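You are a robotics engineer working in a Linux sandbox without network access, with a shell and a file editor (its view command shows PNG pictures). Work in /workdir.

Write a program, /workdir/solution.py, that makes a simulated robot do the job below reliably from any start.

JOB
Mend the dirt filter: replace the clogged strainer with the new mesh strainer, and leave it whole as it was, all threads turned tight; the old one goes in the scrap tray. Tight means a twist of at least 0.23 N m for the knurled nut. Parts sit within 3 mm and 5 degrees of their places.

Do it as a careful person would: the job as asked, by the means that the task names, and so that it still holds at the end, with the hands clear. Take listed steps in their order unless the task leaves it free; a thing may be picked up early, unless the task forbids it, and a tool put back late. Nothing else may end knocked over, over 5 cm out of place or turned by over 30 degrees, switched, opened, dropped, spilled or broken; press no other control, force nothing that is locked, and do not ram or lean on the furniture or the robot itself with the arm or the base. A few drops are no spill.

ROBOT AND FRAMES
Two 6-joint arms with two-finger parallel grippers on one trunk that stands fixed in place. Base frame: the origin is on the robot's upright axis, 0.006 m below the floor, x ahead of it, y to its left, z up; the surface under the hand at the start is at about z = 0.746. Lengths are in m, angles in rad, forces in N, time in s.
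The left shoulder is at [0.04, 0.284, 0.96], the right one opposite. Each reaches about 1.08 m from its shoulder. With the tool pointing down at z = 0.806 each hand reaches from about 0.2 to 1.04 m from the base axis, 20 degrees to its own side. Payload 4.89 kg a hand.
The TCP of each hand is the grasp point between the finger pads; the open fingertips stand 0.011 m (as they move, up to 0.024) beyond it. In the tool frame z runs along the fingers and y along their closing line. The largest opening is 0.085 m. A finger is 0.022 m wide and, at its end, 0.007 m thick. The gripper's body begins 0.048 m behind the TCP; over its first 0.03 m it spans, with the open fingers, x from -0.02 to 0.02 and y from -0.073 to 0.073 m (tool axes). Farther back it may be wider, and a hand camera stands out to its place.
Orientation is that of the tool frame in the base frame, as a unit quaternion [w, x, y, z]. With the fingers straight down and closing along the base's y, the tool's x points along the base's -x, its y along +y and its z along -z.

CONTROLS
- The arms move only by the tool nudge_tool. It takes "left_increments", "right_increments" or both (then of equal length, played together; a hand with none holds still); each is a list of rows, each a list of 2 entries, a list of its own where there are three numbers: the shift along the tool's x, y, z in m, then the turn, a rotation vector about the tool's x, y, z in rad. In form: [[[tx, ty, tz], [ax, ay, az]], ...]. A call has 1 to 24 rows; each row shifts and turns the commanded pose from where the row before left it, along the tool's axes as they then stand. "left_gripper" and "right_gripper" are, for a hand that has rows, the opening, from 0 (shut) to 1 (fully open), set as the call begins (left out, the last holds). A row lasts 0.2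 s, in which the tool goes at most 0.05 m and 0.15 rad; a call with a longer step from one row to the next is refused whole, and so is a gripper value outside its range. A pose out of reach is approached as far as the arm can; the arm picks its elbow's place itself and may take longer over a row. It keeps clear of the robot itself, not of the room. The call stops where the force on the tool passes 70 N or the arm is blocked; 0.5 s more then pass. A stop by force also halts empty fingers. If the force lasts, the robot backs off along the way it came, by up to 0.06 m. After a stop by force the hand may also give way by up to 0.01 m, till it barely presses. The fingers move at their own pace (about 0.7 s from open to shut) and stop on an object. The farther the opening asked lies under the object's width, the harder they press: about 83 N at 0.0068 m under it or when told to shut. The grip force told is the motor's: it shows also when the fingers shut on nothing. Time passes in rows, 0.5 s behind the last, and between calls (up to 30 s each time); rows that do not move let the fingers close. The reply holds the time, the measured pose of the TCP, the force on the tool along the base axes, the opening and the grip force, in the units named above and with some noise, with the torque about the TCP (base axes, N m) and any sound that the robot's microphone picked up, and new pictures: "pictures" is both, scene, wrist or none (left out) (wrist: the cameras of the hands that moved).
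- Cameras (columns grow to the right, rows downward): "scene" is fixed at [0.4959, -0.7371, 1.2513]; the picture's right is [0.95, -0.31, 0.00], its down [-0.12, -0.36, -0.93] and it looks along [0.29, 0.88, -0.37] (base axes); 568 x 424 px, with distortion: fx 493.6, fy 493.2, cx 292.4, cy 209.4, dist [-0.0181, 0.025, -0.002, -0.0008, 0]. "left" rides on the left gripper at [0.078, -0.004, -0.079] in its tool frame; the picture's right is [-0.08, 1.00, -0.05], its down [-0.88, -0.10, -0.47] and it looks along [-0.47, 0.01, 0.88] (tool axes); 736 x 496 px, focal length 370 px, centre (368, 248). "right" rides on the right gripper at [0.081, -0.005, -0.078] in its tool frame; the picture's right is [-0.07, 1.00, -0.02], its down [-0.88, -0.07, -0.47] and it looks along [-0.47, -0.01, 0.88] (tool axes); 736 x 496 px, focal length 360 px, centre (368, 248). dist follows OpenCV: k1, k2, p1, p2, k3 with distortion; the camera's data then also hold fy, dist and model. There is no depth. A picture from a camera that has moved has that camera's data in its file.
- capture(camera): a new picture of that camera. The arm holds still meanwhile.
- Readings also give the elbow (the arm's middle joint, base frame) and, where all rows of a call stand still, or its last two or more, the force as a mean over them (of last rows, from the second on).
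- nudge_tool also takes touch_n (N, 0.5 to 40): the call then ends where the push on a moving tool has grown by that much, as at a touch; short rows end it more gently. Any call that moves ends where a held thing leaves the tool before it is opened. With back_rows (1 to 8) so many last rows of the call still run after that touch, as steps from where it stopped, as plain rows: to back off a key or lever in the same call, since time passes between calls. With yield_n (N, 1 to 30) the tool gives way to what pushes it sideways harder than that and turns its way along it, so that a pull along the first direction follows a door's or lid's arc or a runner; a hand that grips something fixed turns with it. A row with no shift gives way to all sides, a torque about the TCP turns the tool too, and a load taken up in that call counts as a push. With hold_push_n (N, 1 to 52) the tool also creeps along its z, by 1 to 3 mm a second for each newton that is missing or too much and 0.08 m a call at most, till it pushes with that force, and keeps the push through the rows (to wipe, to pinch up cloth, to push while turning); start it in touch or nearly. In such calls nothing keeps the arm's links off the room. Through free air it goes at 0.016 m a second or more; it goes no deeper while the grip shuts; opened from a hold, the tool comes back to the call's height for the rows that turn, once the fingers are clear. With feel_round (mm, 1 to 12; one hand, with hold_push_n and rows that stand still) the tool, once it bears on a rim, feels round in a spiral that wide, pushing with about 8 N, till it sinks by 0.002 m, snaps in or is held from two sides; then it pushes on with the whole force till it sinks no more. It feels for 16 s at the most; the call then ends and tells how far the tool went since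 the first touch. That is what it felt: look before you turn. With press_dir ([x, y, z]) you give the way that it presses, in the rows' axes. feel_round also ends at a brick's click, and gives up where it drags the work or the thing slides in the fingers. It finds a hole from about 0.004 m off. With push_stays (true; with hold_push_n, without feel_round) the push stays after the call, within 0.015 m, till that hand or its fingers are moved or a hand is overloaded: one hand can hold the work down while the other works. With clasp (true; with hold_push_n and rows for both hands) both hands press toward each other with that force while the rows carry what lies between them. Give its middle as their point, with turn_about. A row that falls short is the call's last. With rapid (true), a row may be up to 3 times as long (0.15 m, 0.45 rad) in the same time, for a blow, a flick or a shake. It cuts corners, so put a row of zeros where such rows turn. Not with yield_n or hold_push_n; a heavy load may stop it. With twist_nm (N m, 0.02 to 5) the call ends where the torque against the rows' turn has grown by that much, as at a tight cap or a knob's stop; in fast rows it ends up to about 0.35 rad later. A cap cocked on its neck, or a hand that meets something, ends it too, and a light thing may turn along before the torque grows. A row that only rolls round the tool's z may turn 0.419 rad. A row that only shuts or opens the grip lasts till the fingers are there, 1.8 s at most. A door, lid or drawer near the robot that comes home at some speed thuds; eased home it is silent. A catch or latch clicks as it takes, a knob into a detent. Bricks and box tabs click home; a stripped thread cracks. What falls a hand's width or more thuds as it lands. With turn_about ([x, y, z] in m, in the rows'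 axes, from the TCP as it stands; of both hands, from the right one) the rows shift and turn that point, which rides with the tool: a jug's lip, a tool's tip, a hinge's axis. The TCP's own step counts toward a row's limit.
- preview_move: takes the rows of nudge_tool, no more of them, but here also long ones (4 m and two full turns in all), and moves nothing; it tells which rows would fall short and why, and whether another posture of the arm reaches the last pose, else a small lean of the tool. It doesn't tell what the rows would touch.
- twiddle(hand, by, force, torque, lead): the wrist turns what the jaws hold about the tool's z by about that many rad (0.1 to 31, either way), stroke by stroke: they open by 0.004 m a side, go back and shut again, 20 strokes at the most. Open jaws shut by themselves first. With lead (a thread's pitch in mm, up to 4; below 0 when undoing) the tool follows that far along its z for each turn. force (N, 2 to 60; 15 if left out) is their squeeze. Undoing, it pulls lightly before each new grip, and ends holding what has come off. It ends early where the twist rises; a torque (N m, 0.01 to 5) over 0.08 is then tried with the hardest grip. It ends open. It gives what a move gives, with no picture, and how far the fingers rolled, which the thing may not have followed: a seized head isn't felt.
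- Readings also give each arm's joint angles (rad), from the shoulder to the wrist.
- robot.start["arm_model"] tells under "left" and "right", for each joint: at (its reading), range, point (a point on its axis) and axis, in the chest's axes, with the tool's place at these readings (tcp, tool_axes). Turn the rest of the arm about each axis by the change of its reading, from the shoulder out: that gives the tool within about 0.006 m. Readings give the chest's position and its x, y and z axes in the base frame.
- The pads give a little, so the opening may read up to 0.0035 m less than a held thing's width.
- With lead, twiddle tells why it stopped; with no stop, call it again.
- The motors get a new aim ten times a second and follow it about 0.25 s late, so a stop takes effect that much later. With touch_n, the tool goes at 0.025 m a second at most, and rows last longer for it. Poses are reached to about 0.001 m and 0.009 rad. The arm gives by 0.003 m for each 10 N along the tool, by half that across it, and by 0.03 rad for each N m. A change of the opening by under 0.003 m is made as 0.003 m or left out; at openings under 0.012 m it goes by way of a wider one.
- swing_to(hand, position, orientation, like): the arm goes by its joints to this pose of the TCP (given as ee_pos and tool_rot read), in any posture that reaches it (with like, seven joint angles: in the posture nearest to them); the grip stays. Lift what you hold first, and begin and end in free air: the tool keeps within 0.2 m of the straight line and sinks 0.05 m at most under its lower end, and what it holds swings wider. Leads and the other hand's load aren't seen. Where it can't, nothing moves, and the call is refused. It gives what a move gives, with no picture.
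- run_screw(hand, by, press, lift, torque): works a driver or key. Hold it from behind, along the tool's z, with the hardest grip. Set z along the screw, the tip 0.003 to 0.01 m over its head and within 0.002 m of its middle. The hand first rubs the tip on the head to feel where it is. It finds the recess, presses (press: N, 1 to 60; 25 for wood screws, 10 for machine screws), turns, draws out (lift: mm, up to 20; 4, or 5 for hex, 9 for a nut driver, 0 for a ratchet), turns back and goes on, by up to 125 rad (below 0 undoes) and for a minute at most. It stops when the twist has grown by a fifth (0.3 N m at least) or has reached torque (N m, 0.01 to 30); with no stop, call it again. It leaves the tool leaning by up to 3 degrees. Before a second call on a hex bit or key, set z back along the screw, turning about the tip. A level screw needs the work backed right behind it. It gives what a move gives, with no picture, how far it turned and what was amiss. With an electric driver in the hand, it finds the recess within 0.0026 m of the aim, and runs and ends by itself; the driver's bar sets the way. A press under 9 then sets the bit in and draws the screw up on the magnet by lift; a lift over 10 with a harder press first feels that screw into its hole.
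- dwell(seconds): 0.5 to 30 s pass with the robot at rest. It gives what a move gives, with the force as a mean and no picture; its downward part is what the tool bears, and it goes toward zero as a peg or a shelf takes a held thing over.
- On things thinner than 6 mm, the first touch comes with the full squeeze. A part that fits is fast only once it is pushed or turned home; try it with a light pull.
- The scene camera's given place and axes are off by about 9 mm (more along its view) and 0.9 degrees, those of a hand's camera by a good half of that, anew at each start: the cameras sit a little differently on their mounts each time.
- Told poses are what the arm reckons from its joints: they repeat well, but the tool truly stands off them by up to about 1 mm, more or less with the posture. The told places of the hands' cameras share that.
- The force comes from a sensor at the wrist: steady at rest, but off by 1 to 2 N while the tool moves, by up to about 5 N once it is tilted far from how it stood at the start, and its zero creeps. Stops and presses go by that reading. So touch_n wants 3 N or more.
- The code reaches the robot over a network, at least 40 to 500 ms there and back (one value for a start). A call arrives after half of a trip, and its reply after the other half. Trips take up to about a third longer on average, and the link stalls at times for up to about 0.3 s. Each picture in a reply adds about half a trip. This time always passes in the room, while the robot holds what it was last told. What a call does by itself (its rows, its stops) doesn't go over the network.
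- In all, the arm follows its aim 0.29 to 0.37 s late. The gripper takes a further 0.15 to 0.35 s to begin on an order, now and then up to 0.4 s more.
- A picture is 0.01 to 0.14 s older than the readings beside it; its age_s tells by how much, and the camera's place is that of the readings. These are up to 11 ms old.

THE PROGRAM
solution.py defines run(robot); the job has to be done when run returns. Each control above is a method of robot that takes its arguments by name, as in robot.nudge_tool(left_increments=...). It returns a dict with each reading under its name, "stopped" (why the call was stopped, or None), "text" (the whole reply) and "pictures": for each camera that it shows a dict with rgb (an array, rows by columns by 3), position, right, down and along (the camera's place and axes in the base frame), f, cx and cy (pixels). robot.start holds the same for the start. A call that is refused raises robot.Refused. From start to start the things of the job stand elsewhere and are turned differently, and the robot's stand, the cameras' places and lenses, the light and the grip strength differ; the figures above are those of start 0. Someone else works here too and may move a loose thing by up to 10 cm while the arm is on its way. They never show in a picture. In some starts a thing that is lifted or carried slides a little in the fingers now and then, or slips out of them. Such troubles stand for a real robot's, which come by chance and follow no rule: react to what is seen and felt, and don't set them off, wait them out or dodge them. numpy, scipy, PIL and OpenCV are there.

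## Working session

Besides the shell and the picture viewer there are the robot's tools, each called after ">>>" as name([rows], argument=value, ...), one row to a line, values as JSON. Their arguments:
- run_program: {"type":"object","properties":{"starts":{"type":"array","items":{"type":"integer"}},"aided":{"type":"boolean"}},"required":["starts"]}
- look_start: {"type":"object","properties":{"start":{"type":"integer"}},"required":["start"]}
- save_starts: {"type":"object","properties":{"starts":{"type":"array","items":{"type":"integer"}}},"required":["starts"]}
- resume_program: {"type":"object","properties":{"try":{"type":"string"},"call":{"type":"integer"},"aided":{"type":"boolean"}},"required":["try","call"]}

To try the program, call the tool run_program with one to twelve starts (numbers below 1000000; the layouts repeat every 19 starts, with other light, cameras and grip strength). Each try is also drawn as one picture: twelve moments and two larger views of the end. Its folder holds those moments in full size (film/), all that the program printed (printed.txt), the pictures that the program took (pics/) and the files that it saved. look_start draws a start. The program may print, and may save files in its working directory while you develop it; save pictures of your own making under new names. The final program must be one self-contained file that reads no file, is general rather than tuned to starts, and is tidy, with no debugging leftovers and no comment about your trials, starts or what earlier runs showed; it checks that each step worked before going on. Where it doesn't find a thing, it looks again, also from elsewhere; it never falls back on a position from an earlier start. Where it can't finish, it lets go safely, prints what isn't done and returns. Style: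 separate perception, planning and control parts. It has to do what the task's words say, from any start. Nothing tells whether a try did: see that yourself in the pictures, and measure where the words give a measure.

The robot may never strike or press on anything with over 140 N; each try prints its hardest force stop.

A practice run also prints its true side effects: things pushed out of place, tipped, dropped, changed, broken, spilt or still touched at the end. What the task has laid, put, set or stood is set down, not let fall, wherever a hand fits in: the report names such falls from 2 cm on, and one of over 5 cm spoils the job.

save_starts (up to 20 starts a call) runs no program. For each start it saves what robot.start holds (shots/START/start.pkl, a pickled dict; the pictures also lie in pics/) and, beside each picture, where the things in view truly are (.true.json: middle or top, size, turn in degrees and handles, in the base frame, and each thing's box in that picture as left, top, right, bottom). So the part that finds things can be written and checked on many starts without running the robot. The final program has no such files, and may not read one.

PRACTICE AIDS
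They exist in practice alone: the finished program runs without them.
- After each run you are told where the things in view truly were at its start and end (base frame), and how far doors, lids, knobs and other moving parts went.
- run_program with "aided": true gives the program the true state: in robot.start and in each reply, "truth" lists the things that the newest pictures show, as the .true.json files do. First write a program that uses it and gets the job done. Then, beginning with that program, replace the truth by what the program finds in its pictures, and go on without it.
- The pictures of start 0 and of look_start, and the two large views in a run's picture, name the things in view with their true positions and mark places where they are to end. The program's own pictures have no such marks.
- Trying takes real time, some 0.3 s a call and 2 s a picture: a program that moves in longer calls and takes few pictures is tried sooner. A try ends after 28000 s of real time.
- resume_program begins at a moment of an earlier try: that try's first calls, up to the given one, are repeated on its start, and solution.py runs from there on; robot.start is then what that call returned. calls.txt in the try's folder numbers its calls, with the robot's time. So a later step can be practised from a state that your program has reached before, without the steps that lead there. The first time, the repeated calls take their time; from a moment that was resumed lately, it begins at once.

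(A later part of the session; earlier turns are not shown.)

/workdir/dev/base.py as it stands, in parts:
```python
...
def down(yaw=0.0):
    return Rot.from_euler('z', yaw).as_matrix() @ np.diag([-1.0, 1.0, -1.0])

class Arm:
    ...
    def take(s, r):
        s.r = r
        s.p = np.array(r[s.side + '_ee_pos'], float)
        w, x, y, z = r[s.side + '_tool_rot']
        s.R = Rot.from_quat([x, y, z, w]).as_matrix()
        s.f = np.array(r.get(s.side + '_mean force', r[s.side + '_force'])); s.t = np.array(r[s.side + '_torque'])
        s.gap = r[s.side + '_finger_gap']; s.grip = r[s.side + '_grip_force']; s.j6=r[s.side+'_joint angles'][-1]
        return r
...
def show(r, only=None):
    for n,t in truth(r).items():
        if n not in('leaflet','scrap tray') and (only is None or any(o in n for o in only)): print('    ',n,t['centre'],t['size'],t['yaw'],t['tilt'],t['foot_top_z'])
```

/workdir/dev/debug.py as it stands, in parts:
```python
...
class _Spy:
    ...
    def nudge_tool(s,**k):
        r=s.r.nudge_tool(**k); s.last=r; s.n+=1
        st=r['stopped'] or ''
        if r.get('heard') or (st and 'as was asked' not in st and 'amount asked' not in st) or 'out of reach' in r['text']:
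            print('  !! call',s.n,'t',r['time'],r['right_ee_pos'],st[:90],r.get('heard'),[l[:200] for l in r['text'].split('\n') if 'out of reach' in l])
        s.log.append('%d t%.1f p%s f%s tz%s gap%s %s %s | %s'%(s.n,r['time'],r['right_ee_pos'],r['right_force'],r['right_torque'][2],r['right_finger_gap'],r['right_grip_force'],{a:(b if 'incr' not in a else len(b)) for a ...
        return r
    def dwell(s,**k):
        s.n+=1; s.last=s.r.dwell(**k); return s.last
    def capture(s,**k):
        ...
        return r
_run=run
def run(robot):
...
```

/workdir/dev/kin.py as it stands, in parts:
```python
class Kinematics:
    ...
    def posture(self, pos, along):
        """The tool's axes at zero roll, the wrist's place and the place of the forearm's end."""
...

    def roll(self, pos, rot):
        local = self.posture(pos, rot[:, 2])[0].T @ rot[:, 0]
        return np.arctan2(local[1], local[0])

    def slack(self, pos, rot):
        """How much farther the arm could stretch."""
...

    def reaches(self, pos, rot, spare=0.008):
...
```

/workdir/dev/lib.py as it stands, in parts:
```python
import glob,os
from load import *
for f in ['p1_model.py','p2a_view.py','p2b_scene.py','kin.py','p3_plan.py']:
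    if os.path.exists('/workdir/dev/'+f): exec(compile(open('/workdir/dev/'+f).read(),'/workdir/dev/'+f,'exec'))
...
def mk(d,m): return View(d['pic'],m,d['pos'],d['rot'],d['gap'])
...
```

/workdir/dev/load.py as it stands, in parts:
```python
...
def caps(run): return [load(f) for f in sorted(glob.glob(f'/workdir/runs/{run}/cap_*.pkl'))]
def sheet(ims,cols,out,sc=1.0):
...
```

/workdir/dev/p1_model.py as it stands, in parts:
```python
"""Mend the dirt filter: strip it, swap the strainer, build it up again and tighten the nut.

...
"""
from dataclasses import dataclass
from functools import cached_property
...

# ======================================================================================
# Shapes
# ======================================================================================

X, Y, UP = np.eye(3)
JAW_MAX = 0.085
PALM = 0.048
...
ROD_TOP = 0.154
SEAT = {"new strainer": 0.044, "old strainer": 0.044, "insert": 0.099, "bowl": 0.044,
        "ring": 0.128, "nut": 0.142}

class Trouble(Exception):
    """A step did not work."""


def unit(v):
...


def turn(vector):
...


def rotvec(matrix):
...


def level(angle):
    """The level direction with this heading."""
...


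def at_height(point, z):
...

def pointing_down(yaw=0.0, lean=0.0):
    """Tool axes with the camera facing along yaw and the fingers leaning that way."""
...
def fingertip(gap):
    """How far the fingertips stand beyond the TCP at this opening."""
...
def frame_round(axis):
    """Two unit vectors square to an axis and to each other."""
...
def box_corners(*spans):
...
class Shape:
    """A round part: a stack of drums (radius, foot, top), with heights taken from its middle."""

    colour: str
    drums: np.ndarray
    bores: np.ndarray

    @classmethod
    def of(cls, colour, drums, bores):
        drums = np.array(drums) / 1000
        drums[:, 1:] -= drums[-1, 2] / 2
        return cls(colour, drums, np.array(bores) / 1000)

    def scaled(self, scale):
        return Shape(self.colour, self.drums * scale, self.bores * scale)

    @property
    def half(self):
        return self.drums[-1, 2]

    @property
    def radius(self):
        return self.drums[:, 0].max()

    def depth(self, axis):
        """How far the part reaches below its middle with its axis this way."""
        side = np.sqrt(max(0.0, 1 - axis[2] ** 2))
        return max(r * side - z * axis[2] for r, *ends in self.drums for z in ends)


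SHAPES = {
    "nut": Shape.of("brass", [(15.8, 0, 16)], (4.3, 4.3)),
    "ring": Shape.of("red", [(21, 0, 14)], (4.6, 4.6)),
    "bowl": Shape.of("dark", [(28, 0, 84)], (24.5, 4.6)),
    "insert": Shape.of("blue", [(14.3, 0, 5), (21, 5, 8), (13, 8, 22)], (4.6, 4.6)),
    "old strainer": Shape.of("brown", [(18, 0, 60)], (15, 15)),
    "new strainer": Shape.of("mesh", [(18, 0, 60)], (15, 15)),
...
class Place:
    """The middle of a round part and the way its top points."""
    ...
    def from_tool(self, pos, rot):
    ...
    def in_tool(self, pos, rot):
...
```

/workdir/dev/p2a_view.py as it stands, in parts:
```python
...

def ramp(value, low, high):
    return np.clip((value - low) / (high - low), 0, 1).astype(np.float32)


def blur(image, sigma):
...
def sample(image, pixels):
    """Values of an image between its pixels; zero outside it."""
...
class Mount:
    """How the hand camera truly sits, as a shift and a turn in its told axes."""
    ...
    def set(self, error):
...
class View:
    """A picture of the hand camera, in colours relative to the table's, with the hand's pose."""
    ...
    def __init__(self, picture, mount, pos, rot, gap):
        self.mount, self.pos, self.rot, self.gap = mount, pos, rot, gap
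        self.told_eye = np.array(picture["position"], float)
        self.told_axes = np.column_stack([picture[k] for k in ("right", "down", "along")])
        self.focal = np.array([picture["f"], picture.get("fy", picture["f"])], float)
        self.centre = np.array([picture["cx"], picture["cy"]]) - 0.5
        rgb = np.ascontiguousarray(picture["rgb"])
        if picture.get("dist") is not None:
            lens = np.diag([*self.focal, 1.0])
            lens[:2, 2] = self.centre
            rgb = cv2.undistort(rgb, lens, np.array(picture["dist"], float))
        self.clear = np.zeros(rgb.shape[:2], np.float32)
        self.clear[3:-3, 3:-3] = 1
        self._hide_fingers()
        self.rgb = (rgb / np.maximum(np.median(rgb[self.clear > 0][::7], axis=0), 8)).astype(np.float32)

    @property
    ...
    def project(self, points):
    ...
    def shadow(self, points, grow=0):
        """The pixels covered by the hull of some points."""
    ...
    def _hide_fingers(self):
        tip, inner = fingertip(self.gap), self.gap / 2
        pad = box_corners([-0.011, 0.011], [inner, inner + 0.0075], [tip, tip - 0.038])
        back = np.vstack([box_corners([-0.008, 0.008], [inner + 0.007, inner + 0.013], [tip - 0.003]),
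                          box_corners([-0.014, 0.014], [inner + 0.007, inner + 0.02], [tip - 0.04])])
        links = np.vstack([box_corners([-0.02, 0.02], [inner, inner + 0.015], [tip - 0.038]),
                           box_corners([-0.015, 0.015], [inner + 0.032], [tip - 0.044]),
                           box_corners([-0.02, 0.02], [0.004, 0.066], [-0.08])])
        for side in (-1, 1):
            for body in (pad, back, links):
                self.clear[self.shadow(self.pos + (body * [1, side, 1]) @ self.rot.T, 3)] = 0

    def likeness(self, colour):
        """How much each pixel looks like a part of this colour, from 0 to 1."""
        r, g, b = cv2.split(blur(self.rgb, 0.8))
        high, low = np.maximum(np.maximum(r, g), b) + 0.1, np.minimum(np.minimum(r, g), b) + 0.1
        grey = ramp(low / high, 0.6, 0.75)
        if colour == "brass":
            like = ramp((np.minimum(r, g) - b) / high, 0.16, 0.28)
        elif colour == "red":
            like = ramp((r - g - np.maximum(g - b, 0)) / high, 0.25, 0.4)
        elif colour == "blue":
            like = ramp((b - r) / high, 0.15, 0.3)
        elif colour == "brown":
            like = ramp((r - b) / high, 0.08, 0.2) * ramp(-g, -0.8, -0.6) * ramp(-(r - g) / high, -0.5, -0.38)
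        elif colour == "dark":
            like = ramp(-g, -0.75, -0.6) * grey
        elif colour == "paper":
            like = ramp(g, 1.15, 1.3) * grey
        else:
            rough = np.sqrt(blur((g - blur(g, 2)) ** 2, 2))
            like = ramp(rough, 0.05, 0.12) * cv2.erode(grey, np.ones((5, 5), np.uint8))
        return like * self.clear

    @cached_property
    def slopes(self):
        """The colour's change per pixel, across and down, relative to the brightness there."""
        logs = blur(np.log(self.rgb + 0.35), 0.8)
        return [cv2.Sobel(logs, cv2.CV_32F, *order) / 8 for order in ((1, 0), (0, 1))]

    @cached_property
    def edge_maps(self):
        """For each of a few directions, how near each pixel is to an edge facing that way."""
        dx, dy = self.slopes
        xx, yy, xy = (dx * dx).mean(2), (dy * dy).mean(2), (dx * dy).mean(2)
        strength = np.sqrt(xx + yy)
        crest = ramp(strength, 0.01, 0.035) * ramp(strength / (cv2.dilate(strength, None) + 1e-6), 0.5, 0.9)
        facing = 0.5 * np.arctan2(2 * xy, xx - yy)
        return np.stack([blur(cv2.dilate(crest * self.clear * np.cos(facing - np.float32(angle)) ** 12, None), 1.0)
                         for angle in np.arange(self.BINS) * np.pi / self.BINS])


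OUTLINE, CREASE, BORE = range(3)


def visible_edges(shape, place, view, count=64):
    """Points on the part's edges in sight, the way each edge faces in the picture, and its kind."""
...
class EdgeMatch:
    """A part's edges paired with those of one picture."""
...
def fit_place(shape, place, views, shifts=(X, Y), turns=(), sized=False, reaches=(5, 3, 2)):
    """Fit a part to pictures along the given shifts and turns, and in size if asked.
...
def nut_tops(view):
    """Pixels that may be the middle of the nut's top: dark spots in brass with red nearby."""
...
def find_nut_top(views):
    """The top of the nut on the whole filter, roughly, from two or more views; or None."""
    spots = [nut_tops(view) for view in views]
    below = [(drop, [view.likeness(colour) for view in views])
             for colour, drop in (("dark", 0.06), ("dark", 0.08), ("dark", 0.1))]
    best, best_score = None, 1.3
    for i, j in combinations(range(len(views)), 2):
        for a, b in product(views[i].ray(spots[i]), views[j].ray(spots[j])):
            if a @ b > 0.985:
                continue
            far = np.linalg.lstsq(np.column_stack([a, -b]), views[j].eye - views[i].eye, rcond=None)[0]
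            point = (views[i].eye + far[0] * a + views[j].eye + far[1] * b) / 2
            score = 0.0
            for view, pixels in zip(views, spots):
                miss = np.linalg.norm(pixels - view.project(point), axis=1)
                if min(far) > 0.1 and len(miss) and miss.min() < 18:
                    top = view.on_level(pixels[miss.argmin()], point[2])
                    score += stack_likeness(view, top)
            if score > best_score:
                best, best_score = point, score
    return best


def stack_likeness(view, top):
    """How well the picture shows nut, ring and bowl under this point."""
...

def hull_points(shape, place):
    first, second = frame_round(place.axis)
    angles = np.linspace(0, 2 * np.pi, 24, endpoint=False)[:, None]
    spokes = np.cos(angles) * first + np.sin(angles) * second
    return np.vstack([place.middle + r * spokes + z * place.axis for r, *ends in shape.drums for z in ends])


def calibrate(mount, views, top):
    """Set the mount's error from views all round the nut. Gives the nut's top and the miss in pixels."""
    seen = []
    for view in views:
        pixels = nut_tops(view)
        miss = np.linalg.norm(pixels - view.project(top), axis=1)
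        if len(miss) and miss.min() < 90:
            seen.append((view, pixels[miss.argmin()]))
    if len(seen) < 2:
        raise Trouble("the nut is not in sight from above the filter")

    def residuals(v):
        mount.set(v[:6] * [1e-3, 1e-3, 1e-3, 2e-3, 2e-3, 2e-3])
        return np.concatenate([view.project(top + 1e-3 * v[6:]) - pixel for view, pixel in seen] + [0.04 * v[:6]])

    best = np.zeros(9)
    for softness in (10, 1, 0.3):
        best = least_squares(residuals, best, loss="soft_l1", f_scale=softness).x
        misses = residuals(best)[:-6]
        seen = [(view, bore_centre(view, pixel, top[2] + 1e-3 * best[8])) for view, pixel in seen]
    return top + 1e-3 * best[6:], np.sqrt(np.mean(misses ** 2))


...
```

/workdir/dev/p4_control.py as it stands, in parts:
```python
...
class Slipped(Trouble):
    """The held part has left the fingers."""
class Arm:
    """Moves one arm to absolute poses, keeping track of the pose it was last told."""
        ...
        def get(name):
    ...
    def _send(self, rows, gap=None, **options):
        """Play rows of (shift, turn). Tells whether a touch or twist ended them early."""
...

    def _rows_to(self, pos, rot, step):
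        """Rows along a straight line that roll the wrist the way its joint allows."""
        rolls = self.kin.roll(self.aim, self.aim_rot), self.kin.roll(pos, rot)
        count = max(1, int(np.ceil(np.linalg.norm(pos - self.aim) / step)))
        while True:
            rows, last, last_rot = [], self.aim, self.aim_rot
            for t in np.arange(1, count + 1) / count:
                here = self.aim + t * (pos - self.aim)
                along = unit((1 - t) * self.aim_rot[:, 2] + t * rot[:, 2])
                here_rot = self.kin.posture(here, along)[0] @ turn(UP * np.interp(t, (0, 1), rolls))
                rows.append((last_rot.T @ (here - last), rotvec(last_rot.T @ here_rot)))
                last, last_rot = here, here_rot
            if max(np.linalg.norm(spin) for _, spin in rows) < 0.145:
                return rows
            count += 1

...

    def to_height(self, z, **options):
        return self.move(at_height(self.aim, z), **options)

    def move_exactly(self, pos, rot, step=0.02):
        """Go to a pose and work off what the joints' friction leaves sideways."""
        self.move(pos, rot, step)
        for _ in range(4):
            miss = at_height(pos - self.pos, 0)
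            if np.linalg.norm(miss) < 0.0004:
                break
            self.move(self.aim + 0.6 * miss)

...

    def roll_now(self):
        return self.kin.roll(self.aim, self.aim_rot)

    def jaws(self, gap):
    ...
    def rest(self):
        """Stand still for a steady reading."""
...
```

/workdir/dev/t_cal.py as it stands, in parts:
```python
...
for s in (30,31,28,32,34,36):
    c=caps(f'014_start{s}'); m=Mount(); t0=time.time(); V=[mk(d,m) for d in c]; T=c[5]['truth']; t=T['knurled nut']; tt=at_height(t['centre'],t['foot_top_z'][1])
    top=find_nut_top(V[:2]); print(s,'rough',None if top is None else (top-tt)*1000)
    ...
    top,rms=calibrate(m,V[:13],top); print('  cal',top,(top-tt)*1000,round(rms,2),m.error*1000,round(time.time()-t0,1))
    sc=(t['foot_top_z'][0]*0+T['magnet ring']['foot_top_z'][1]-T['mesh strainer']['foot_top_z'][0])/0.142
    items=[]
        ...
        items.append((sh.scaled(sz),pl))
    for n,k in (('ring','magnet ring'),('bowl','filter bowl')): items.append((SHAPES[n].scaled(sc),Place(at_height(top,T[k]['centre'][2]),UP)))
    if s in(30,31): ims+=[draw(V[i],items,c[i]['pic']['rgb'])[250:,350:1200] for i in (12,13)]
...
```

View /workdir/pics/a.png

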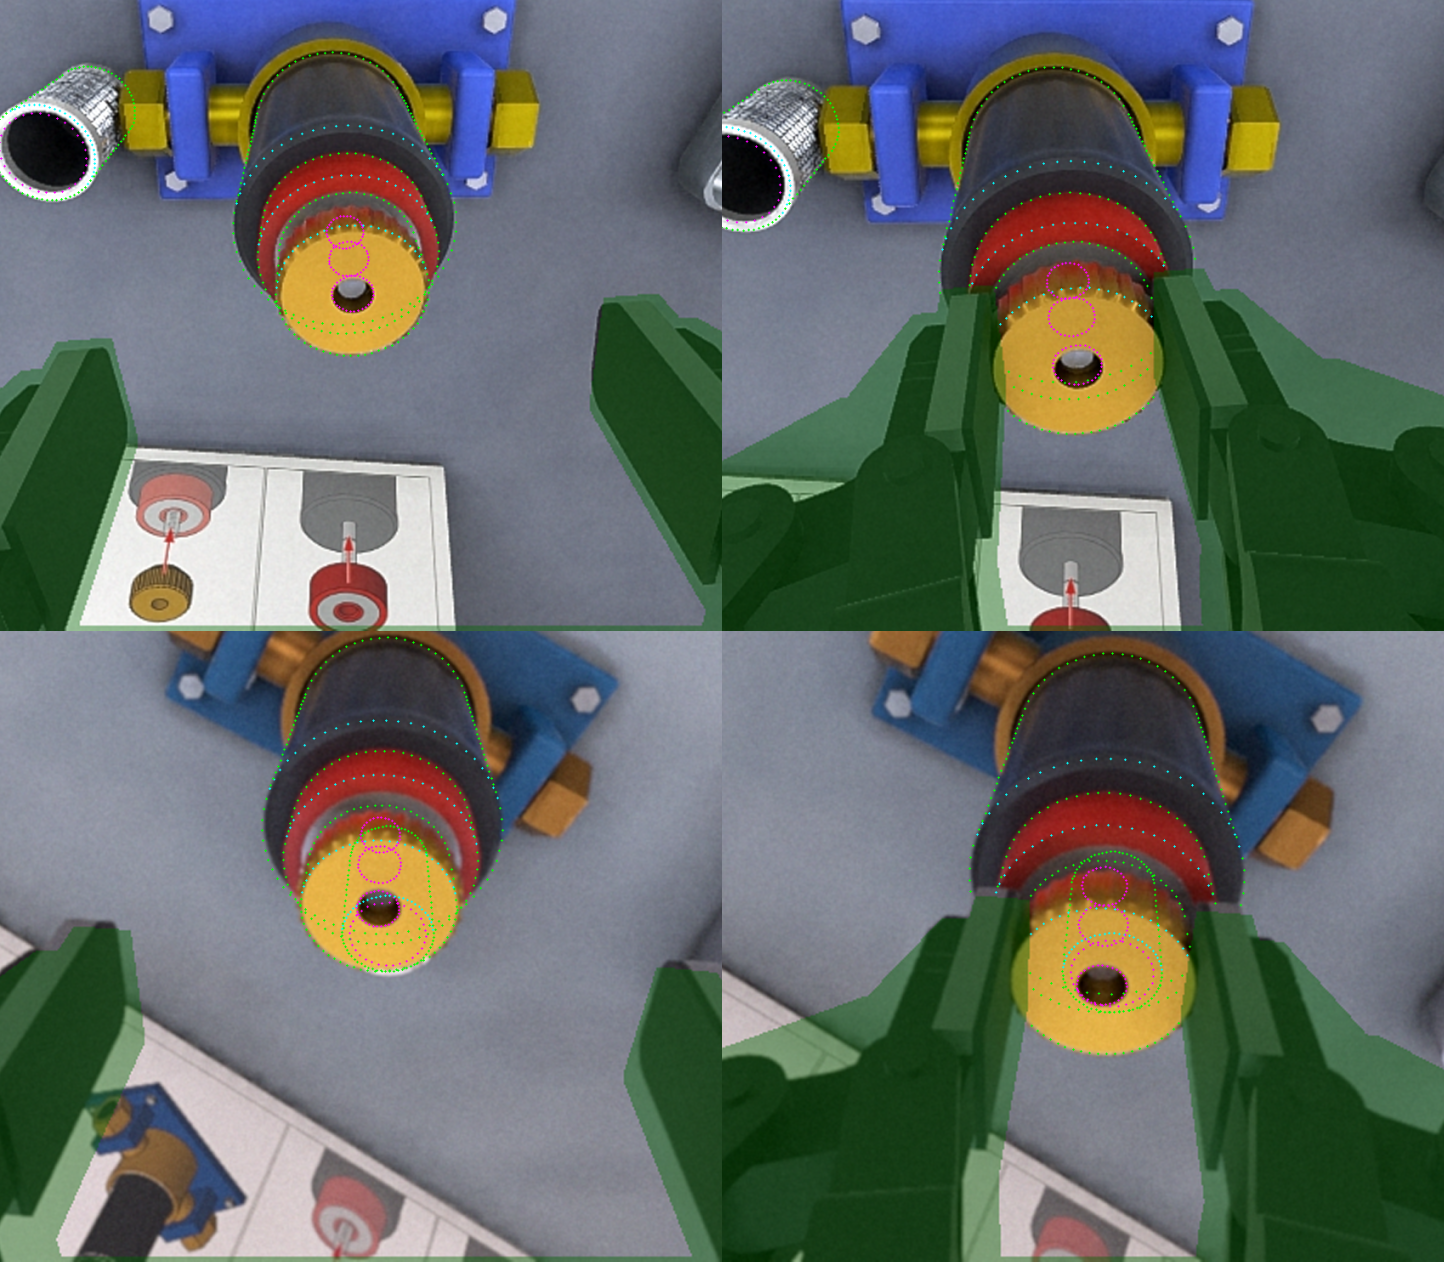

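```bash
cd /workdir/dev; python3 - <<'E'
s=open('p2a_view.py').read()
a=s.index("        back = np.vstack"); b=s.index("    def likeness")
s=s[:a]+'''        back = np.vstack([box_corners([-0.008, 0.008], [inner + 0.007, inner + 0.013], [tip - 0.003]),
                          box_corners([-0.01, 0.01], [inner + 0.007, inner + 0.018], [tip - 0.04])])
        links = np.vstack([box_corners([-0.02, 0.02], [inner + 0.003, inner + 0.013], [tip - 0.039]),
                           box_corners([-0.014, 0.014], [inner + 0.03], [tip - 0.05]),
                           box_corners([-0.02, 0.02], [0.007, 0.064], [-0.08])])
        for side in (-1, 1):
            for body in (pad, back, links):
                self.clear[self.shadow(self.pos + (body * [1, side, 1]) @ self.rot.T, 3)] = 0

'''+s[b:]
s=s.replace('''        self.mount, self.pos, self.rot, self.gap = mount, pos, rot, gap
''','''        self.picture, self.mount, self.pos, self.rot, self.gap = picture, mount, pos, rot, gap
''')
s=s.replace('''    @property
    def eye(self):''','''    def anew(self):
        """The same picture, with the fingers masked by the mount as it is known now."""
        return View(self.picture, self.mount, self.pos, self.rot, self.gap)

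    @property
    def eye(self):''')
s=s.replace('''    below = [(drop, [view.likeness(colour) for view in views])
             for colour, drop in (("dark", 0.06), ("dark", 0.08), ("dark", 0.1))]
''','').replace("None, 1.3","None, 1.05")
s=s.replace('''

OUTLINE, CREASE''','''
    @cached_property
    def bare(self):
        """The pixels that show the bare table: the largest smooth patch of its colour."""
        logs = blur(np.log(self.rgb + 0.35), 1.2)
        slope = np.sqrt(sum((cv2.Sobel(logs, cv2.CV_32F, *order) / 8) ** 2 for order in ((1, 0), (0, 1))).mean(2))
        light = blur(self.rgb, 1.2).mean(2)
        smooth = ((slope < max(0.011, 3.5 * np.median(slope))) & (np.ptp(logs, axis=2) < 0.13)
                  & (light > 0.45) & (light < 1.45) & (self.clear > 0))
        rough, _ = ndimage.label(~smooth)
        smooth |= np.bincount(rough.ravel())[rough] < 12
        disc = cv2.getStructuringElement(cv2.MORPH_ELLIPSE, (9, 9))
        patches, count = ndimage.label(cv2.erode(smooth.astype(np.uint8), disc))
        largest = 1 + np.bincount(patches.ravel(), minlength=2)[1:].argmax()
        return cv2.dilate((patches == largest).astype(np.uint8), disc).astype(np.float32)


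OUTLINE, CREASE''').replace("patches, count =","patches, _ =")
open('p2a_view.py','w').write(s)
s=open('p1_model.py').read()
s=s.replace("(15.8, 0, 16)","(15.2, 0, 16)")
open('p1_model.py','w').write(s)
E
cat > p2b_scene.py <<'E'


def edge_support(view, pixels, normals):
    """How well the picture has edges at these pixels (last but one axis) that face along the normals."""
    bins = np.round(np.arctan2(normals[:, 1], normals[:, 0]) * View.BINS / np.pi).astype(int) % View.BINS
    spots = np.clip(pixels + 0.5, 0, np.array(view.clear.shape[::-1]) - 1).astype(np.int32)
    return view.edge_maps[bins, spots[..., 1], spots[..., 0]]


class Grid:
    """Square cells over the table."""

    CELL = 0.005

    def __init__(self, middle, reach=0.75):
        self.corner = middle[:2] - reach
        steps = np.arange(0, 2 * reach, self.CELL)
        self.points = np.stack(np.meshgrid(self.corner[0] + steps, self.corner[1] + steps, middle[2],
                                           indexing="ij"), -1)[:, :, 0]

    def read(self, layer, points):
        index = np.clip(np.round((points[..., :2] - self.corner) / self.CELL), 0, len(layer) - 1).astype(int)
        return layer[index[..., 0], index[..., 1]]

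    def bare(self, views, height=0.0):
        """Cells through which, at this height, some view sees the bare table."""
        return np.any([sample(view.bare, view.project(self.points + height * UP)) > 0.5 for view in views], 0)

    def inset(self, layer):
        """How far each cell lies inside a region."""
        return ndimage.distance_transform_edt(layer) * self.CELL


@dataclass(frozen=True)
class Oblong:
    """A rectangle on the table."""

    middle: np.ndarray
    heading: float
    half: np.ndarray

    def local(self, points):
        return ((points - self.middle) @ turn(UP * self.heading))[..., :2]

    def inset(self, points):
        return (self.half - np.abs(self.local(points))).min(-1)


def find_plate(views, foot, scale):
    """The filter's blue base plate."""
    half = PLATE * scale
    ends = box_corners([-0.93, -0.8, 0.8, 0.93], [-0.9, -0.75, -0.6, 0.6, 0.75, 0.9], [1]) * [*half, 0.008]
    blues = [view.likeness("blue") for view in views]
    headings = np.radians(np.arange(0, 180, 1.0))
    scores = [sum(sample(blue, view.project(foot + ends @ turn(UP * heading).T)).sum()
                  for view, blue in zip(views, blues)) for heading in headings]
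    return Oblong(foot, headings[ndimage.gaussian_filter1d(scores, 4, mode="wrap").argmax()], half)


def find_leaflet(views, grid):
    """The leaflet's stand, from the longest straight border between paper and table; or None.

    Its heading points from that border to its back.
    """
    bare = grid.bare(views)
    paper = np.zeros_like(bare)
    for view in views:
        white = cv2.morphologyEx((view.likeness("paper") > 0.5).astype(np.uint8), cv2.MORPH_CLOSE, np.ones((7, 7)))
        patches, _ = ndimage.label(ndimage.binary_fill_holes(white) & (view.bare < 0.5))
        ink = np.bincount(patches.ravel(), (view.likeness("red") + view.likeness("blue")).ravel())
        printed = ((ink[patches] > 300) & (patches > 0)).astype(np.float32)
        paper |= sample(printed, view.project(grid.points)) > 0.5
    paper &= ~bare
    border = grid.points[paper & (grid.inset(~bare) < 0.012)]
    if len(border) < 30:
        return None
    lines = []
    for heading in np.radians(np.arange(0, 360, 1.0)):
        depths = border @ level(heading)
        votes, edges = np.histogram(depths, np.arange(depths.min() - 0.008, depths.max() + 0.012, 0.004))
        front = edges[np.convolve(votes, [1, 1, 1], "same").argmax()] + 0.002
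        on = border[np.abs(depths - front) < 0.006]
        lines.append((on[grid.read(paper, on + 0.03 * level(heading))], heading, front - 0.003))
    on, heading, front = max(lines, key=lambda line: len(line[0]))
    if len(on) < 20:
        return None
    across = level(heading + np.pi / 2)
    low, high = np.percentile(on @ across, [0, 100])
    half_width = max(high - low, 2 * LEAFLET[1] - (high - low)) / 2
    middle = (front + LEAFLET[0] / 2) * level(heading) + (low + high) / 2 * across
    return Oblong(at_height(middle, on[0, 2]), heading, np.array([LEAFLET[0] / 2, half_width]))


def find_tray(views, grid, taken):
    """The tray: a box of about its size, with bare table round it, where nothing else is known; or None."""
    solid = ~grid.bare(views) & ~grid.bare(views, TRAY_RIM)
    core = grid.inset(solid & ~taken) > 0.04
    blobs, count = ndimage.label(core)
    best, best_share = None, 0.6
    for i in range(1, count + 1):
        away = grid.inset(blobs != i)
        middle, size, degrees = cv2.minAreaRect(grid.points[away <= 0.04][:, :2].astype(np.float32))
        share = (~solid | taken)[(away > 0.055) & (away < 0.07)].mean()
        if 0.085 < min(size) and max(size) < 0.2 and share > best_share:
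            best = Oblong(at_height(middle, grid.points[0, 0, 2]), np.radians(degrees), np.array(size) / 2)
            best_share = share
    return best


def colour_spots(shape, views, grid, heights, allowed, count):
    """The likeliest middles of a part, by its colour in all views that should see it."""
    likes = []
    for view in views:
        size = view.focal[0] * shape.radius / (view.eye[2] - grid.points[0, 0, 2])
        likes.append(blur(view.likeness(shape.colour) * (1 - view.bare), 0.5 * size))
    scores = []
    for height in heights:
        pixels = [view.project(grid.points + height * UP) for view in views]
        sees = np.array([sample(view.clear, at) for view, at in zip(views, pixels)])
        votes = np.array([np.sqrt(sample(like, at)) - 2 * sample(view.bare, at)
                          for view, like, at in zip(views, likes, pixels)])
        scores.append((votes * sees).sum(0) / (sees.sum(0) + 0.5) * allowed(grid.points + height * UP))
    scores, spots = np.array(scores), []
    while len(spots) < count and scores.max() > 0.25:
        layer, i, j = np.unravel_index(scores.argmax(), scores.shape)
        spots.append(grid.points[i, j] + heights[layer] * UP)
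        scores[:, np.linalg.norm(grid.points - grid.points[i, j], axis=2) < 0.02] = 0
    return spots


def match_near(shape, place, views, offsets):
    """The shift among those given that best lays the part's edges on those of the pictures."""
    total, weight = np.zeros(len(offsets)), 20.0
    for view in views:
        points, normals, kinds = visible_edges(shape, place, view, 32)
        pixels = view.project(points) + (view.project(place.middle + offsets) - view.project(place.middle))[:, None]
        total += edge_support(view, pixels, normals) @ EdgeMatch.WEIGHT[kinds]
        weight += EdgeMatch.WEIGHT[kinds].sum()
    return total.max() / weight, Place(place.middle + offsets[total.argmax()], place.axis)


def looks_right(shape, place, views):
    """How well the colours bear out a place: the part's own within its outline, and dark in its bore."""
    shares, darks = [], []
    for view in views:
        body = view.shadow(hull_points(shape.scaled(0.92), place)) & (view.clear > 0)
        facing = unit(view.eye - place.middle) @ place.axis
        end = np.sign(facing) * shape.half
        mouth = Shape(shape.colour, np.array([[0.8 * shape.bores[int(facing > 0)], end, end]]), shape.bores)
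        bore = view.shadow(hull_points(mouth, place)) & (view.clear > 0)
        shares.append((view.likeness(shape.colour) * (1 - view.bare))[body & ~bore])
        if abs(facing) > 0.6 and bore.sum() > 10 and (body & ~bore).any():
            darks.append(np.percentile(view.rgb[bore].max(1), 25) / np.percentile(view.rgb[body & ~bore].max(1), 75))
    shares = np.concatenate(shares)
    return float(ramp(shares.sum() / max(len(shares), 100), 0.2, 0.6) * ramp(-np.median(darks or [0]), -1.0, -0.7))


def best_fit(shape, views, guesses, offsets, freedom, keep=4):
    """Search round each guess and refine the best few. Gives the best place and how sure it is."""
    rough = sorted((match_near(shape, guess, views, offsets) for guess in guesses), key=lambda found: -found[0])
    best = None, 0.0
    for _, place in rough[:keep]:
        place, share, _ = fit_place(shape, place, views, *freedom(place))
        sure = share * looks_right(shape, place, views)
        if sure > best[1]:
            best = place, sure
    return best


def find_standing(shape, views, spots):
    """The part standing upright at or near one of these middles."""
    steps = np.arange(-0.015, 0.0151, 0.001)
    return best_fit(shape, views, [Place(spot, UP) for spot in spots], box_corners(steps, steps, [0]),
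                    lambda place: ((X, Y), ()))
E
cat >> p1_model.py <<'E'
E
python3 - <<'E'
s=open('p1_model.py').read()
s=s.replace('''

class Trouble''','''PLATE = np.array([0.066, 0.042])
LEAFLET = np.array([0.18, 0.39, 0.25])
TRAY_RIM, TRAY_FLOOR = 0.03, 0.004


class Trouble''',1)
open('p1_model.py','w').write(s)
E
cat > t_scene.py <<'E'
from lib import *
import time
ims=[]
for s in (30,31,28,32,34,36):
    c=caps(f'014_start{s}'); m=Mount(); t0=time.time(); V=[mk(d,m) for d in c]; T=c[5]['truth']; t=T['knurled nut']; tt=at_height(t['centre'],t['foot_top_z'][1])
    print(s,[ (len(nut_tops(v)),round(stack_likeness(v,tt),2)) for v in V[:4]], find_nut_top(V[:2]),find_nut_top(V[:4]),tt)
    top,rms=calibrate(m,V[:13],tt); V=[v.anew() for v in V[:13]]
    foot=at_height(top,T['mesh strainer']['foot_top_z'][0]); sc=(T['magnet ring']['foot_top_z'][1]-foot[2])/0.142
    g=Grid(foot); pl=find_plate(V,foot,sc); lf=find_leaflet(V,g)
    taken=(pl.inset(g.points)>-0.015)|(lf.inset(g.points)>-0.01)
    tr=find_tray(V,g,taken)
    print('  plate',np.degrees(pl.heading)-180,T['filter bowl']['yaw'],'leaf',lf.middle[:2],np.degrees(lf.heading).round(),lf.half,T['leaflet']['centre'],T['leaflet']['yaw']+90)
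    print('  tray',tr,T['scrap tray']['centre'],T['scrap tray']['size'])
    sh=SHAPES['new strainer'].scaled(sc)
    sp=colour_spots(sh,V,g,[sh.half],lambda p:(pl.inset(p)<0)&(lf.inset(p)<0),4)
    p,q=find_standing(sh,V,sp); print('  strainer',(p.middle-T['mesh strainer']['centre'])*1000,round(q,2),len(sp),round(time.time()-t0,1))
    im=np.repeat((g.bare(V)*150).astype(np.uint8)[...,None],3,2)
    for k,o in enumerate((pl,lf,tr)):
        if o: im[...,k]+=(100*(o.inset(g.points)>0)).astype(np.uint8)
    raw=c[12]['pic']['rgb'].copy(); raw[V[12].bare>0]//=np.array([1,2,2],np.uint8)
    for q in V[12].project(foot+(box_corners([-1,1],[-1,1],[1])*[*pl.half,0.008*sc])@turn(UP*pl.heading).T): cv2.circle(raw,tuple(q.round().astype(int).tolist()),3,(255,255,255),-1)
    ims+=[cv2.resize(im[50:250,10:290],(694,496),interpolation=cv2.INTER_NEAREST),raw]
sheet(ims,4,'a.png',0.55)
E
python3 t_scene.py
```

```text
30 [(0, 0.0), (1, 1.0), (0, 1.0), (4, 1.0)] None [ 0.8531 -0.0852  0.8924] [ 0.853 -0.085  0.893]
  plate -82.0 -81.0 leaf [ 1.1981 -0.0676] 270.0 [0.09  0.255] [1.152, -0.176, 0.857] 2.0
  tray Oblong(middle=array([0.8208, 0.1588, 0.734 ]), heading=np.float64(1.373401095743515), half=array([0.0755, 0.0657])) [0.82, 0.161, 0.748] [0.147, 0.128, 0.028]
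  strainer [ 0.8324 -0.1105 -0.7887] 0.83 4 6.4
31 [(1, 0.0), (2, 1.0), (1, 1.0), (2, 1.0)] None [ 0.5344 -0.0556  0.898 ] [ 0.539 -0.054  0.897]
  plate -90.0 -92.0 leaf [ 0.9079 -0.1556] 81.0 [0.09   0.2174] [0.86, -0.013, 0.88] -13.0
  tray Oblong(middle=array([0.5342, 0.1862, 0.741 ]), heading=np.float64(0.12435490061929932), half=array([0.0623, 0.0747])) [0.533, 0.192, 0.755] [0.15, 0.126, 0.028]
  strainer [ 0.7924 -0.3161  0.3662] 0.15 4 6.6
28 [(1, 0.0), (1, 1.0), (1, 1.0), (2, 1.0)] None [ 0.5835 -0.1768  0.8931] [ 0.576 -0.18   0.896]
  plate -93.0 -94.0 leaf [ 0.9841 -0.4116] 80.0 [0.09   0.2852] [0.941, -0.275, 0.858] 2.0
  tray Oblong(middle=array([0.5764, 0.0648, 0.732 ]), heading=np.float64(0.0), half=array([0.06, 0.07])) [0.575, 0.066, 0.746] [0.14, 0.122, 0.029]
  strainer [ 0.4481 -0.544   0.0563] 0.74 4 6.6
32 [(1, 0.0), (1, 1.0), (2, 1.0), (3, 1.0)] None [ 0.7033 -0.0787  0.8963] [ 0.703 -0.085  0.898]
  plate -99.0 -100.0 leaf [ 1.1138 -0.4185] 51.0 [0.09   0.2639] [0.976, -0.192, 0.867] 6.0
  tray Oblong(middle=array([0.7485, 0.1252, 0.743 ]), heading=np.float64(1.5707963267948966), half=array([0.075, 0.06 ])) [0.748, 0.127, 0.759] [0.144, 0.115, 0.032]
  strainer [-0.37    0.6482  0.1549] 0.84 4 6.6
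34 [(1, 1.0), (2, 1.0), (2, 1.0), (2, 1.0)] None [ 0.6881 -0.1314  0.9025] [ 0.688 -0.132  0.909]
  plate -82.0 -82.0 leaf [ 1.0944 -0.137 ] 80.0 [0.09   0.2169] [1.019, -0.001, 0.876] -10.0
  tray Oblong(middle=array([0.6443, 0.0713, 0.745 ]), heading=np.float64(0.3805063312800144), half=array([0.0673, 0.0789])) [0.644, 0.074, 0.76] [0.152, 0.129, 0.03]
  strainer [ 1.3944 -0.0558  0.0563] 0.39 4 6.7
36 [(0, 0.0), (2, 1.0), (2, 1.0), (1, 1.0)] None [ 0.6712 -0.116   0.8959] [ 0.665 -0.118  0.899]
  plate -94.0 -96.0 leaf [1.078  0.1441] 285.0 [0.09   0.1971] [0.968, -0.039, 0.879] 3.0
  tray Oblong(middle=array([0.6958, 0.0891, 0.74  ]), heading=np.float64(1.1659034294130266), half=array([0.0719, 0.062 ])) [0.697, 0.092, 0.754] [0.141, 0.124, 0.028]
  strainer [-0.2308 -0.1561  0.2113] 0.87 4 6.4
```

View /workdir/pics/a.png

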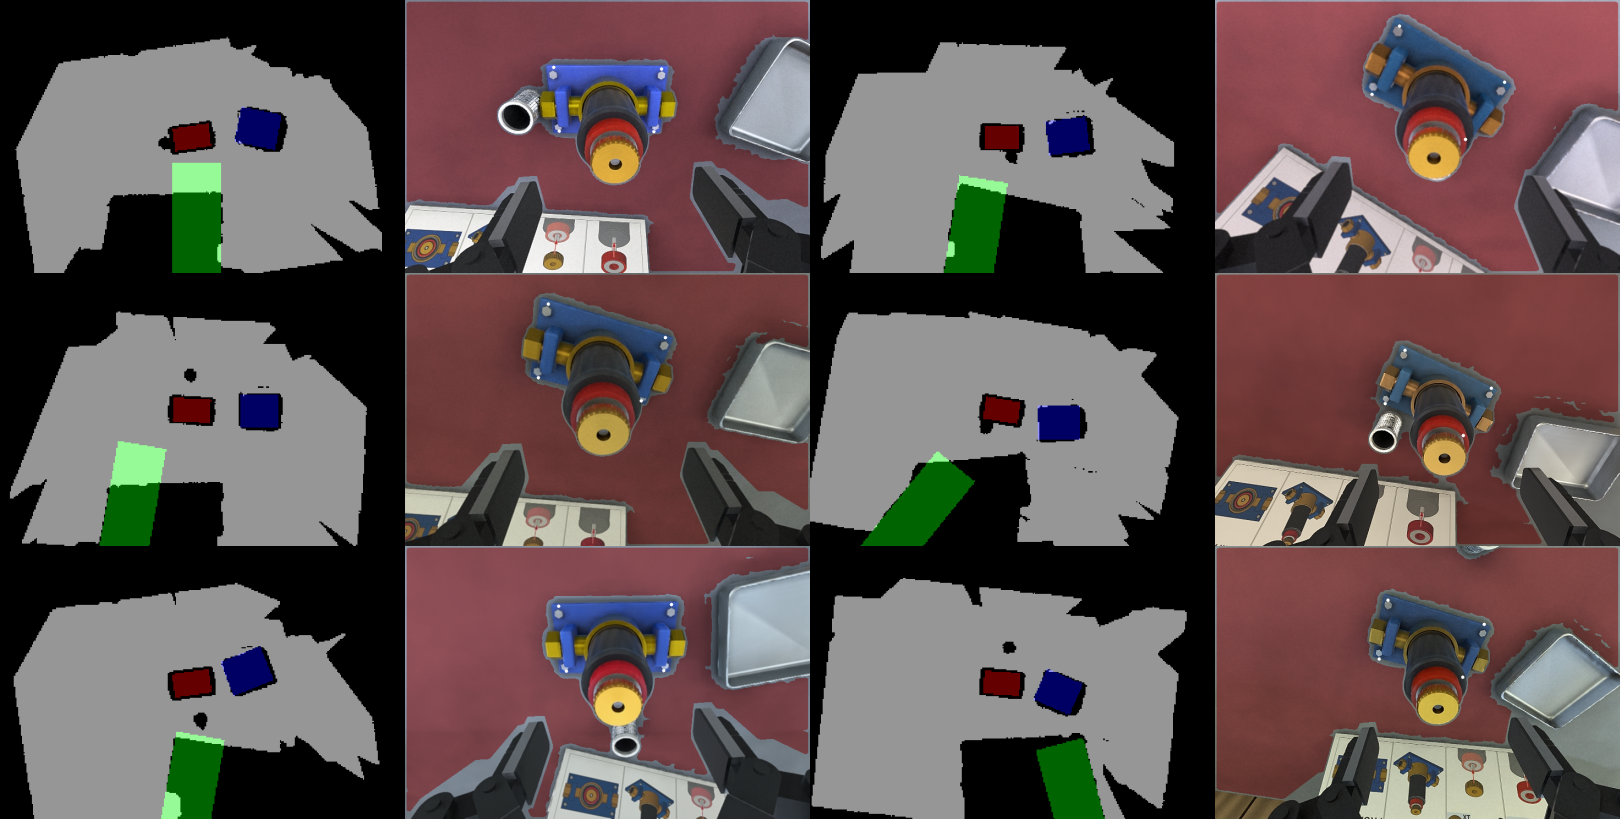

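```bash
cd /workdir/dev; python3 - <<'E'
s=open('p1_model.py').read()
s=s.replace("PLATE = np.array([0.066, 0.042])","PLATE = np.array([0.07, 0.045])")
s=s.replace('''    bores: np.ndarray

    @classmethod
    def of(cls, colour, drums, bores):''','''    bores: np.ndarray
    width: float
    reversible: bool

    @classmethod
    def of(cls, colour, drums, bores, width, reversible=False):''')
s=s.replace("np.array(bores) / 1000)","np.array(bores) / 1000, width / 1000, reversible)").replace("self.bores * scale)","self.bores * scale, self.width * scale, self.reversible)")
s=s.replace("(4.3, 4.3))","(4.3, 4.3), 32, True)").replace("[(21, 0, 14)], (4.6, 4.6))","[(21, 0, 14)], (4.6, 4.6), 42)").replace("(24.5, 4.6))","(24.5, 4.6), 56)").replace("22)], (4.6, 4.6))","22)], (4.6, 4.6), 26)").replace("(15, 15))","(14.7, 14.7), 36, True)")
s=s.replace('''    """A round part: a stack of drums (radius, foot, top), with heights taken from its middle."""''','''    """A round part: a stack of drums (radius, foot, top), with heights taken from its middle.

    bores are the radii of its openings at foot and top; width is what the jaws span.
    """''')
b=open('p2b_scene.py').read()
i=b.index("@dataclass(frozen=True)\nclass Oblong"); j=b.index("def find_plate")
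b=b[:i]+b[j:]
s+='''

@dataclass(frozen=True)
class Block:
    """An upright box on the table, its outline widened all round by a rounding."""

    foot: np.ndarray
    heading: float
    half: np.ndarray
    height: float
    rounding: float = 0.0

    def away(self, points):
        """Level distance of points from the block; below zero inside it."""
        over = np.abs(((points - self.foot) @ turn(UP * self.heading))[..., :2]) - self.half
        return np.linalg.norm(np.maximum(over, 0), axis=-1) + np.minimum(over.max(-1), 0) - self.rounding

    def piece(self, offset, half, height, rounding=0.0):
        """Another block, placed in this one's axes."""
        foot = self.foot + turn(UP * self.heading) @ [*offset, 0]
        return Block(foot, self.heading, np.array(half, float), height, rounding)

    def hull(self):
        corners = box_corners([-1, 1], [-1, 1], [0, 1]) * [*self.half, self.height]
        spokes = self.rounding * np.array([level(a) for a in np.arange(12) * np.pi / 6])
        return self.foot + (corners[:, None] + spokes).reshape(-1, 3) @ turn(UP * self.heading).T


def hull_points(shape, place):
    first, second = frame_round(place.axis)
    angles = np.linspace(0, 2 * np.pi, 24, endpoint=False)[:, None]
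    spokes = np.cos(angles) * first + np.sin(angles) * second
    return np.vstack([place.middle + r * spokes + z * place.axis for r, *ends in shape.drums for z in ends])
'''
open('p1_model.py','w').write(s)
b=b.replace('''return Oblong(foot, headings[ndimage.gaussian_filter1d(scores, 4, mode="wrap").argmax()], half)''','''return Block(foot, headings[ndimage.gaussian_filter1d(scores, 4, mode="wrap").argmax()], half, 0.009 * scale)''')
b=b.replace('''    lines = []
    for heading in np.radians(np.arange(0, 360, 1.0)):''','''    nearest = min(border - grid.middle, key=np.linalg.norm)
    lines = []
    for heading in np.arctan2(nearest[1], nearest[0]) + np.radians(np.arange(-40, 41)):''')
b=b.replace("self.corner = middle[:2] - reach","self.middle, self.corner = middle, middle[:2] - reach")
b=b.replace("return Oblong(at_height(middle, on[0, 2]), heading, np.array([LEAFLET[0] / 2, half_width]))","return Block(at_height(middle, grid.middle[2]), heading, np.array([LEAFLET[0] / 2, half_width]), LEAFLET[2])")
b=b.replace("Oblong(at_height(middle, grid.points[0, 0, 2]), np.radians(degrees), np.array(size) / 2)","Block(at_height(middle, grid.middle[2]), np.radians(degrees), np.array(size) / 2, TRAY_RIM)").replace("grid.points[0, 0, 2]","grid.middle[2]")
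b=b[:b.index("def best_fit")]+'''def best_fit(shape, views, guesses, offsets, shifts, tilting=False, keep=4):
    """Search round each guess and refine the best few. Gives the best place and how sure it is."""
    rough = sorted((match_near(shape, guess, views, offsets) for guess in guesses), key=lambda found: -found[0])
    best = guesses[0], 0.0
    for _, place in rough[:keep]:
        place, share, _ = fit_place(shape, place, views, shifts, frame_round(place.axis) if tilting else ())
        sure = share * looks_right(shape, place, views)
        if sure > best[1]:
            best = place, sure
    return best


def spread(reach, step):
    return np.arange(-round(reach / step), round(reach / step) + 1) * step


def find_shifted(shape, views, place, reach=0.015):
    """The part as it is thought to lie, but maybe shifted a little over the table."""
    return best_fit(shape, views, [place], box_corners(*[spread(reach, 0.001)] * 2, [0]), (X, Y))


def find_on_rod(shape, views, seat, highest):
    """The part on the rod, at its seat or up to so much above it."""
    return best_fit(shape, views, [seat], np.arange(-0.004, highest, 0.0005)[:, None] * UP, (UP,))


def find_fallen(shape, views, spot, floor=None):
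    """The part near a spot in any attitude: resting at this height, or at any if none is given."""
    axes = [np.cos(tilt) * UP + np.sin(tilt) * level(heading)
            for tilt in np.radians(np.arange(0, 91 if shape.reversible else 181, 15))
            for heading in np.linspace(0, 2 * np.pi, max(1, round(28 * np.sin(tilt))), endpoint=False)]
    reach = 0.008 + 0.3 * shape.half
    if floor is None:
        guesses = [Place(spot, axis) for axis in axes]
        offsets = box_corners(*[spread(reach, reach / 5)] * 3)
    else:
        guesses = [Place(at_height(spot, floor + shape.depth(axis)), axis) for axis in axes]
        offsets = box_corners(*[spread(reach + 0.004, 0.0015)] * 2, [0])
    return best_fit(shape, views, guesses, offsets, (X, Y, UP), tilting=True, keep=8)


def find_in_hand(shape, view, hold, wide=False):
    """The part between the fingers, in the tool's axes, where it may have slid and turned."""
    x, y, z = view.rot.T
    guesses = [Place(hold.middle, turn(Y * pitch) @ hold.axis).from_tool(view.pos, view.rot)
               for pitch in (spread(0.6, 0.06) if wide else [0.0])]
    steps = spread(0.012 + 0.4 * shape.half, 0.001) if wide else [0.0]
    rough = sorted((match_near(shape, guess, [view], box_corners(steps, [0], steps) @ view.rot.T)
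                    for guess in guesses), key=lambda found: -found[0])
    fits = [fit_place(shape, place, [view], (x, y, z), (y,), reaches=(5, 3, 2, 2)) for _, place in rough[:4]]
    place, share, _ = max(fits, key=lambda fit: fit[1])
    return place.in_tool(view.pos, view.rot), share


class World:
    """What is known of the things on the table."""

    def __init__(self, foot, scale):
        self.foot, self.scale, self.grid = foot, scale, Grid(foot)
        self.plate = self.leaflet = self.tray = None
        self.table = np.zeros(self.grid.points.shape[:2], bool)
        self.stack = ["old strainer", "insert", "bowl", "ring", "nut"]
        self.loose = {}

    @property
    def floor(self):
        return self.foot[2]

    @property
    def rod_top(self):
        return self.floor + ROD_TOP * self.scale

    def shape(self, name):
        return SHAPES[name].scaled(self.scale)

    def seat(self, name):
        return Place(self.foot + (SEAT[name] * self.scale + self.shape(name).half) * UP, UP)

    def part_block(self, name, place):
        shape, upright = self.shape(name), abs(place.axis[2])
        half = [shape.half * np.hypot(*place.axis[:2]), shape.radius * (1 - upright)]
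        return Block(at_height(place.middle, self.floor), np.arctan2(place.axis[1], place.axis[0]), np.array(half),
                     place.middle[2] + shape.depth(-place.axis) - self.floor, shape.radius * upright)

    def blocks(self, without=None):
        """Everything that stands on the table, as blocks."""
        s = self.scale
        blocks = [self.plate, self.plate.piece((0, 0), (0.078 * s, 0.016 * s), 0.042 * s),
                  self.plate.piece((0, 0), (0.058 * s, 0.021 * s), 0.046 * s),
                  self.plate.piece((0, 0), (0, 0), 0.052 * s, 0.033 * s),
                  self.plate.piece((0, 0), (0, 0), ROD_TOP * s, 0.004 * s)]
        places = {**{name: self.seat(name) for name in self.stack}, **self.loose}
        blocks += [self.part_block(name, place) for name, place in places.items() if name != without]
        if self.tray:
            long, wide = self.tray.half
            blocks.append(self.tray.piece((0, 0), self.tray.half, TRAY_FLOOR))
            for side in (-1, 1):
                blocks.append(self.tray.piece((side * (long - 0.002), 0), (0.004, wide), TRAY_RIM + 0.002))
                blocks.append(self.tray.piece((0, side * (wide - 0.002)), (long, 0.004), TRAY_RIM + 0.002))
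        if self.leaflet:
            deep, wide = self.leaflet.half
            for share in np.arange(12) / 12:
                back = 0.7 * deep * share
                blocks.append(self.leaflet.piece((back, 0), (deep - back, wide), (share + 1 / 12) * LEAFLET[2]))
        return blocks

    def support(self, point, without=None):
        """The height of what is under a point."""
        return self.floor + max([b.height for b in self.blocks(without) if b.away(point) < 0], default=0.0)

    def is_empty(self, points, without=None):
        return ~np.any([(b.away(points) < 0) & (points[..., 2] < self.floor + b.height)
                        for b in self.blocks(without)], 0)

    def unhidden(self, views, point, without=None):
        """The views with whatever stands between the camera and this point masked out."""
        masked = []
        for view in views:
            masked.append(copy(view))
            toward = point + 0.002 * unit(at_height(view.eye - point, 0))
            for block in self.blocks(without):
                if block.height > 0.012 and 0 < block.away(toward) < block.away(point):
                    masked[-1].clear = masked[-1].clear * ~view.shadow(block.hull(), 1)
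        return masked

    def survey(self, views):
        """Note the bare table, the leaflet and the tray where the views show them."""
        self.table |= self.grid.bare(views)
        self.leaflet = self.leaflet or find_leaflet(views, self.grid)
        if not self.tray:
            taken = np.any([block.away(self.grid.points) < 0.012 for block in self.blocks()], 0)
            self.tray = find_tray(views, self.grid, taken)

    def gone(self, view):
        """The things in whose place this view shows the bare table."""
        things = {name: self.part_block(name, place) for name, place in self.loose.items()}
        things.update({name: block for name, block in (("tray", self.tray), ("leaflet", self.leaflet)) if block})
        bare = self.grid.bare([view])
        insets = {"tray": 0.015, "leaflet": 0.05}
        return [name for name, block in things.items()
                if (bare & (block.away(self.grid.points) < -insets.get(name, 0.008))).sum() > 3 + 6 * (name in insets)]

    def find(self, name, views, near=None):
        """Search the views for a loose part. Gives its likeliest place and how sure that is."""
        shape = self.shape(name)

        def allowed(points):
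            close = True if near is None else np.linalg.norm((points - near)[..., :2], axis=-1) < 0.05
            return self.is_empty(points, name) & close

        def standing(seen, spot):
            return find_shifted(shape, seen, Place(spot, UP))

        def resting(seen, spot):
            return find_fallen(shape, seen, spot, self.support(spot, name))

        def lodged(seen, spot):
            return find_fallen(shape, seen, spot)

        best = None, 0.0
        heights = np.arange(min(shape.half, shape.radius), 0.1, 0.006)
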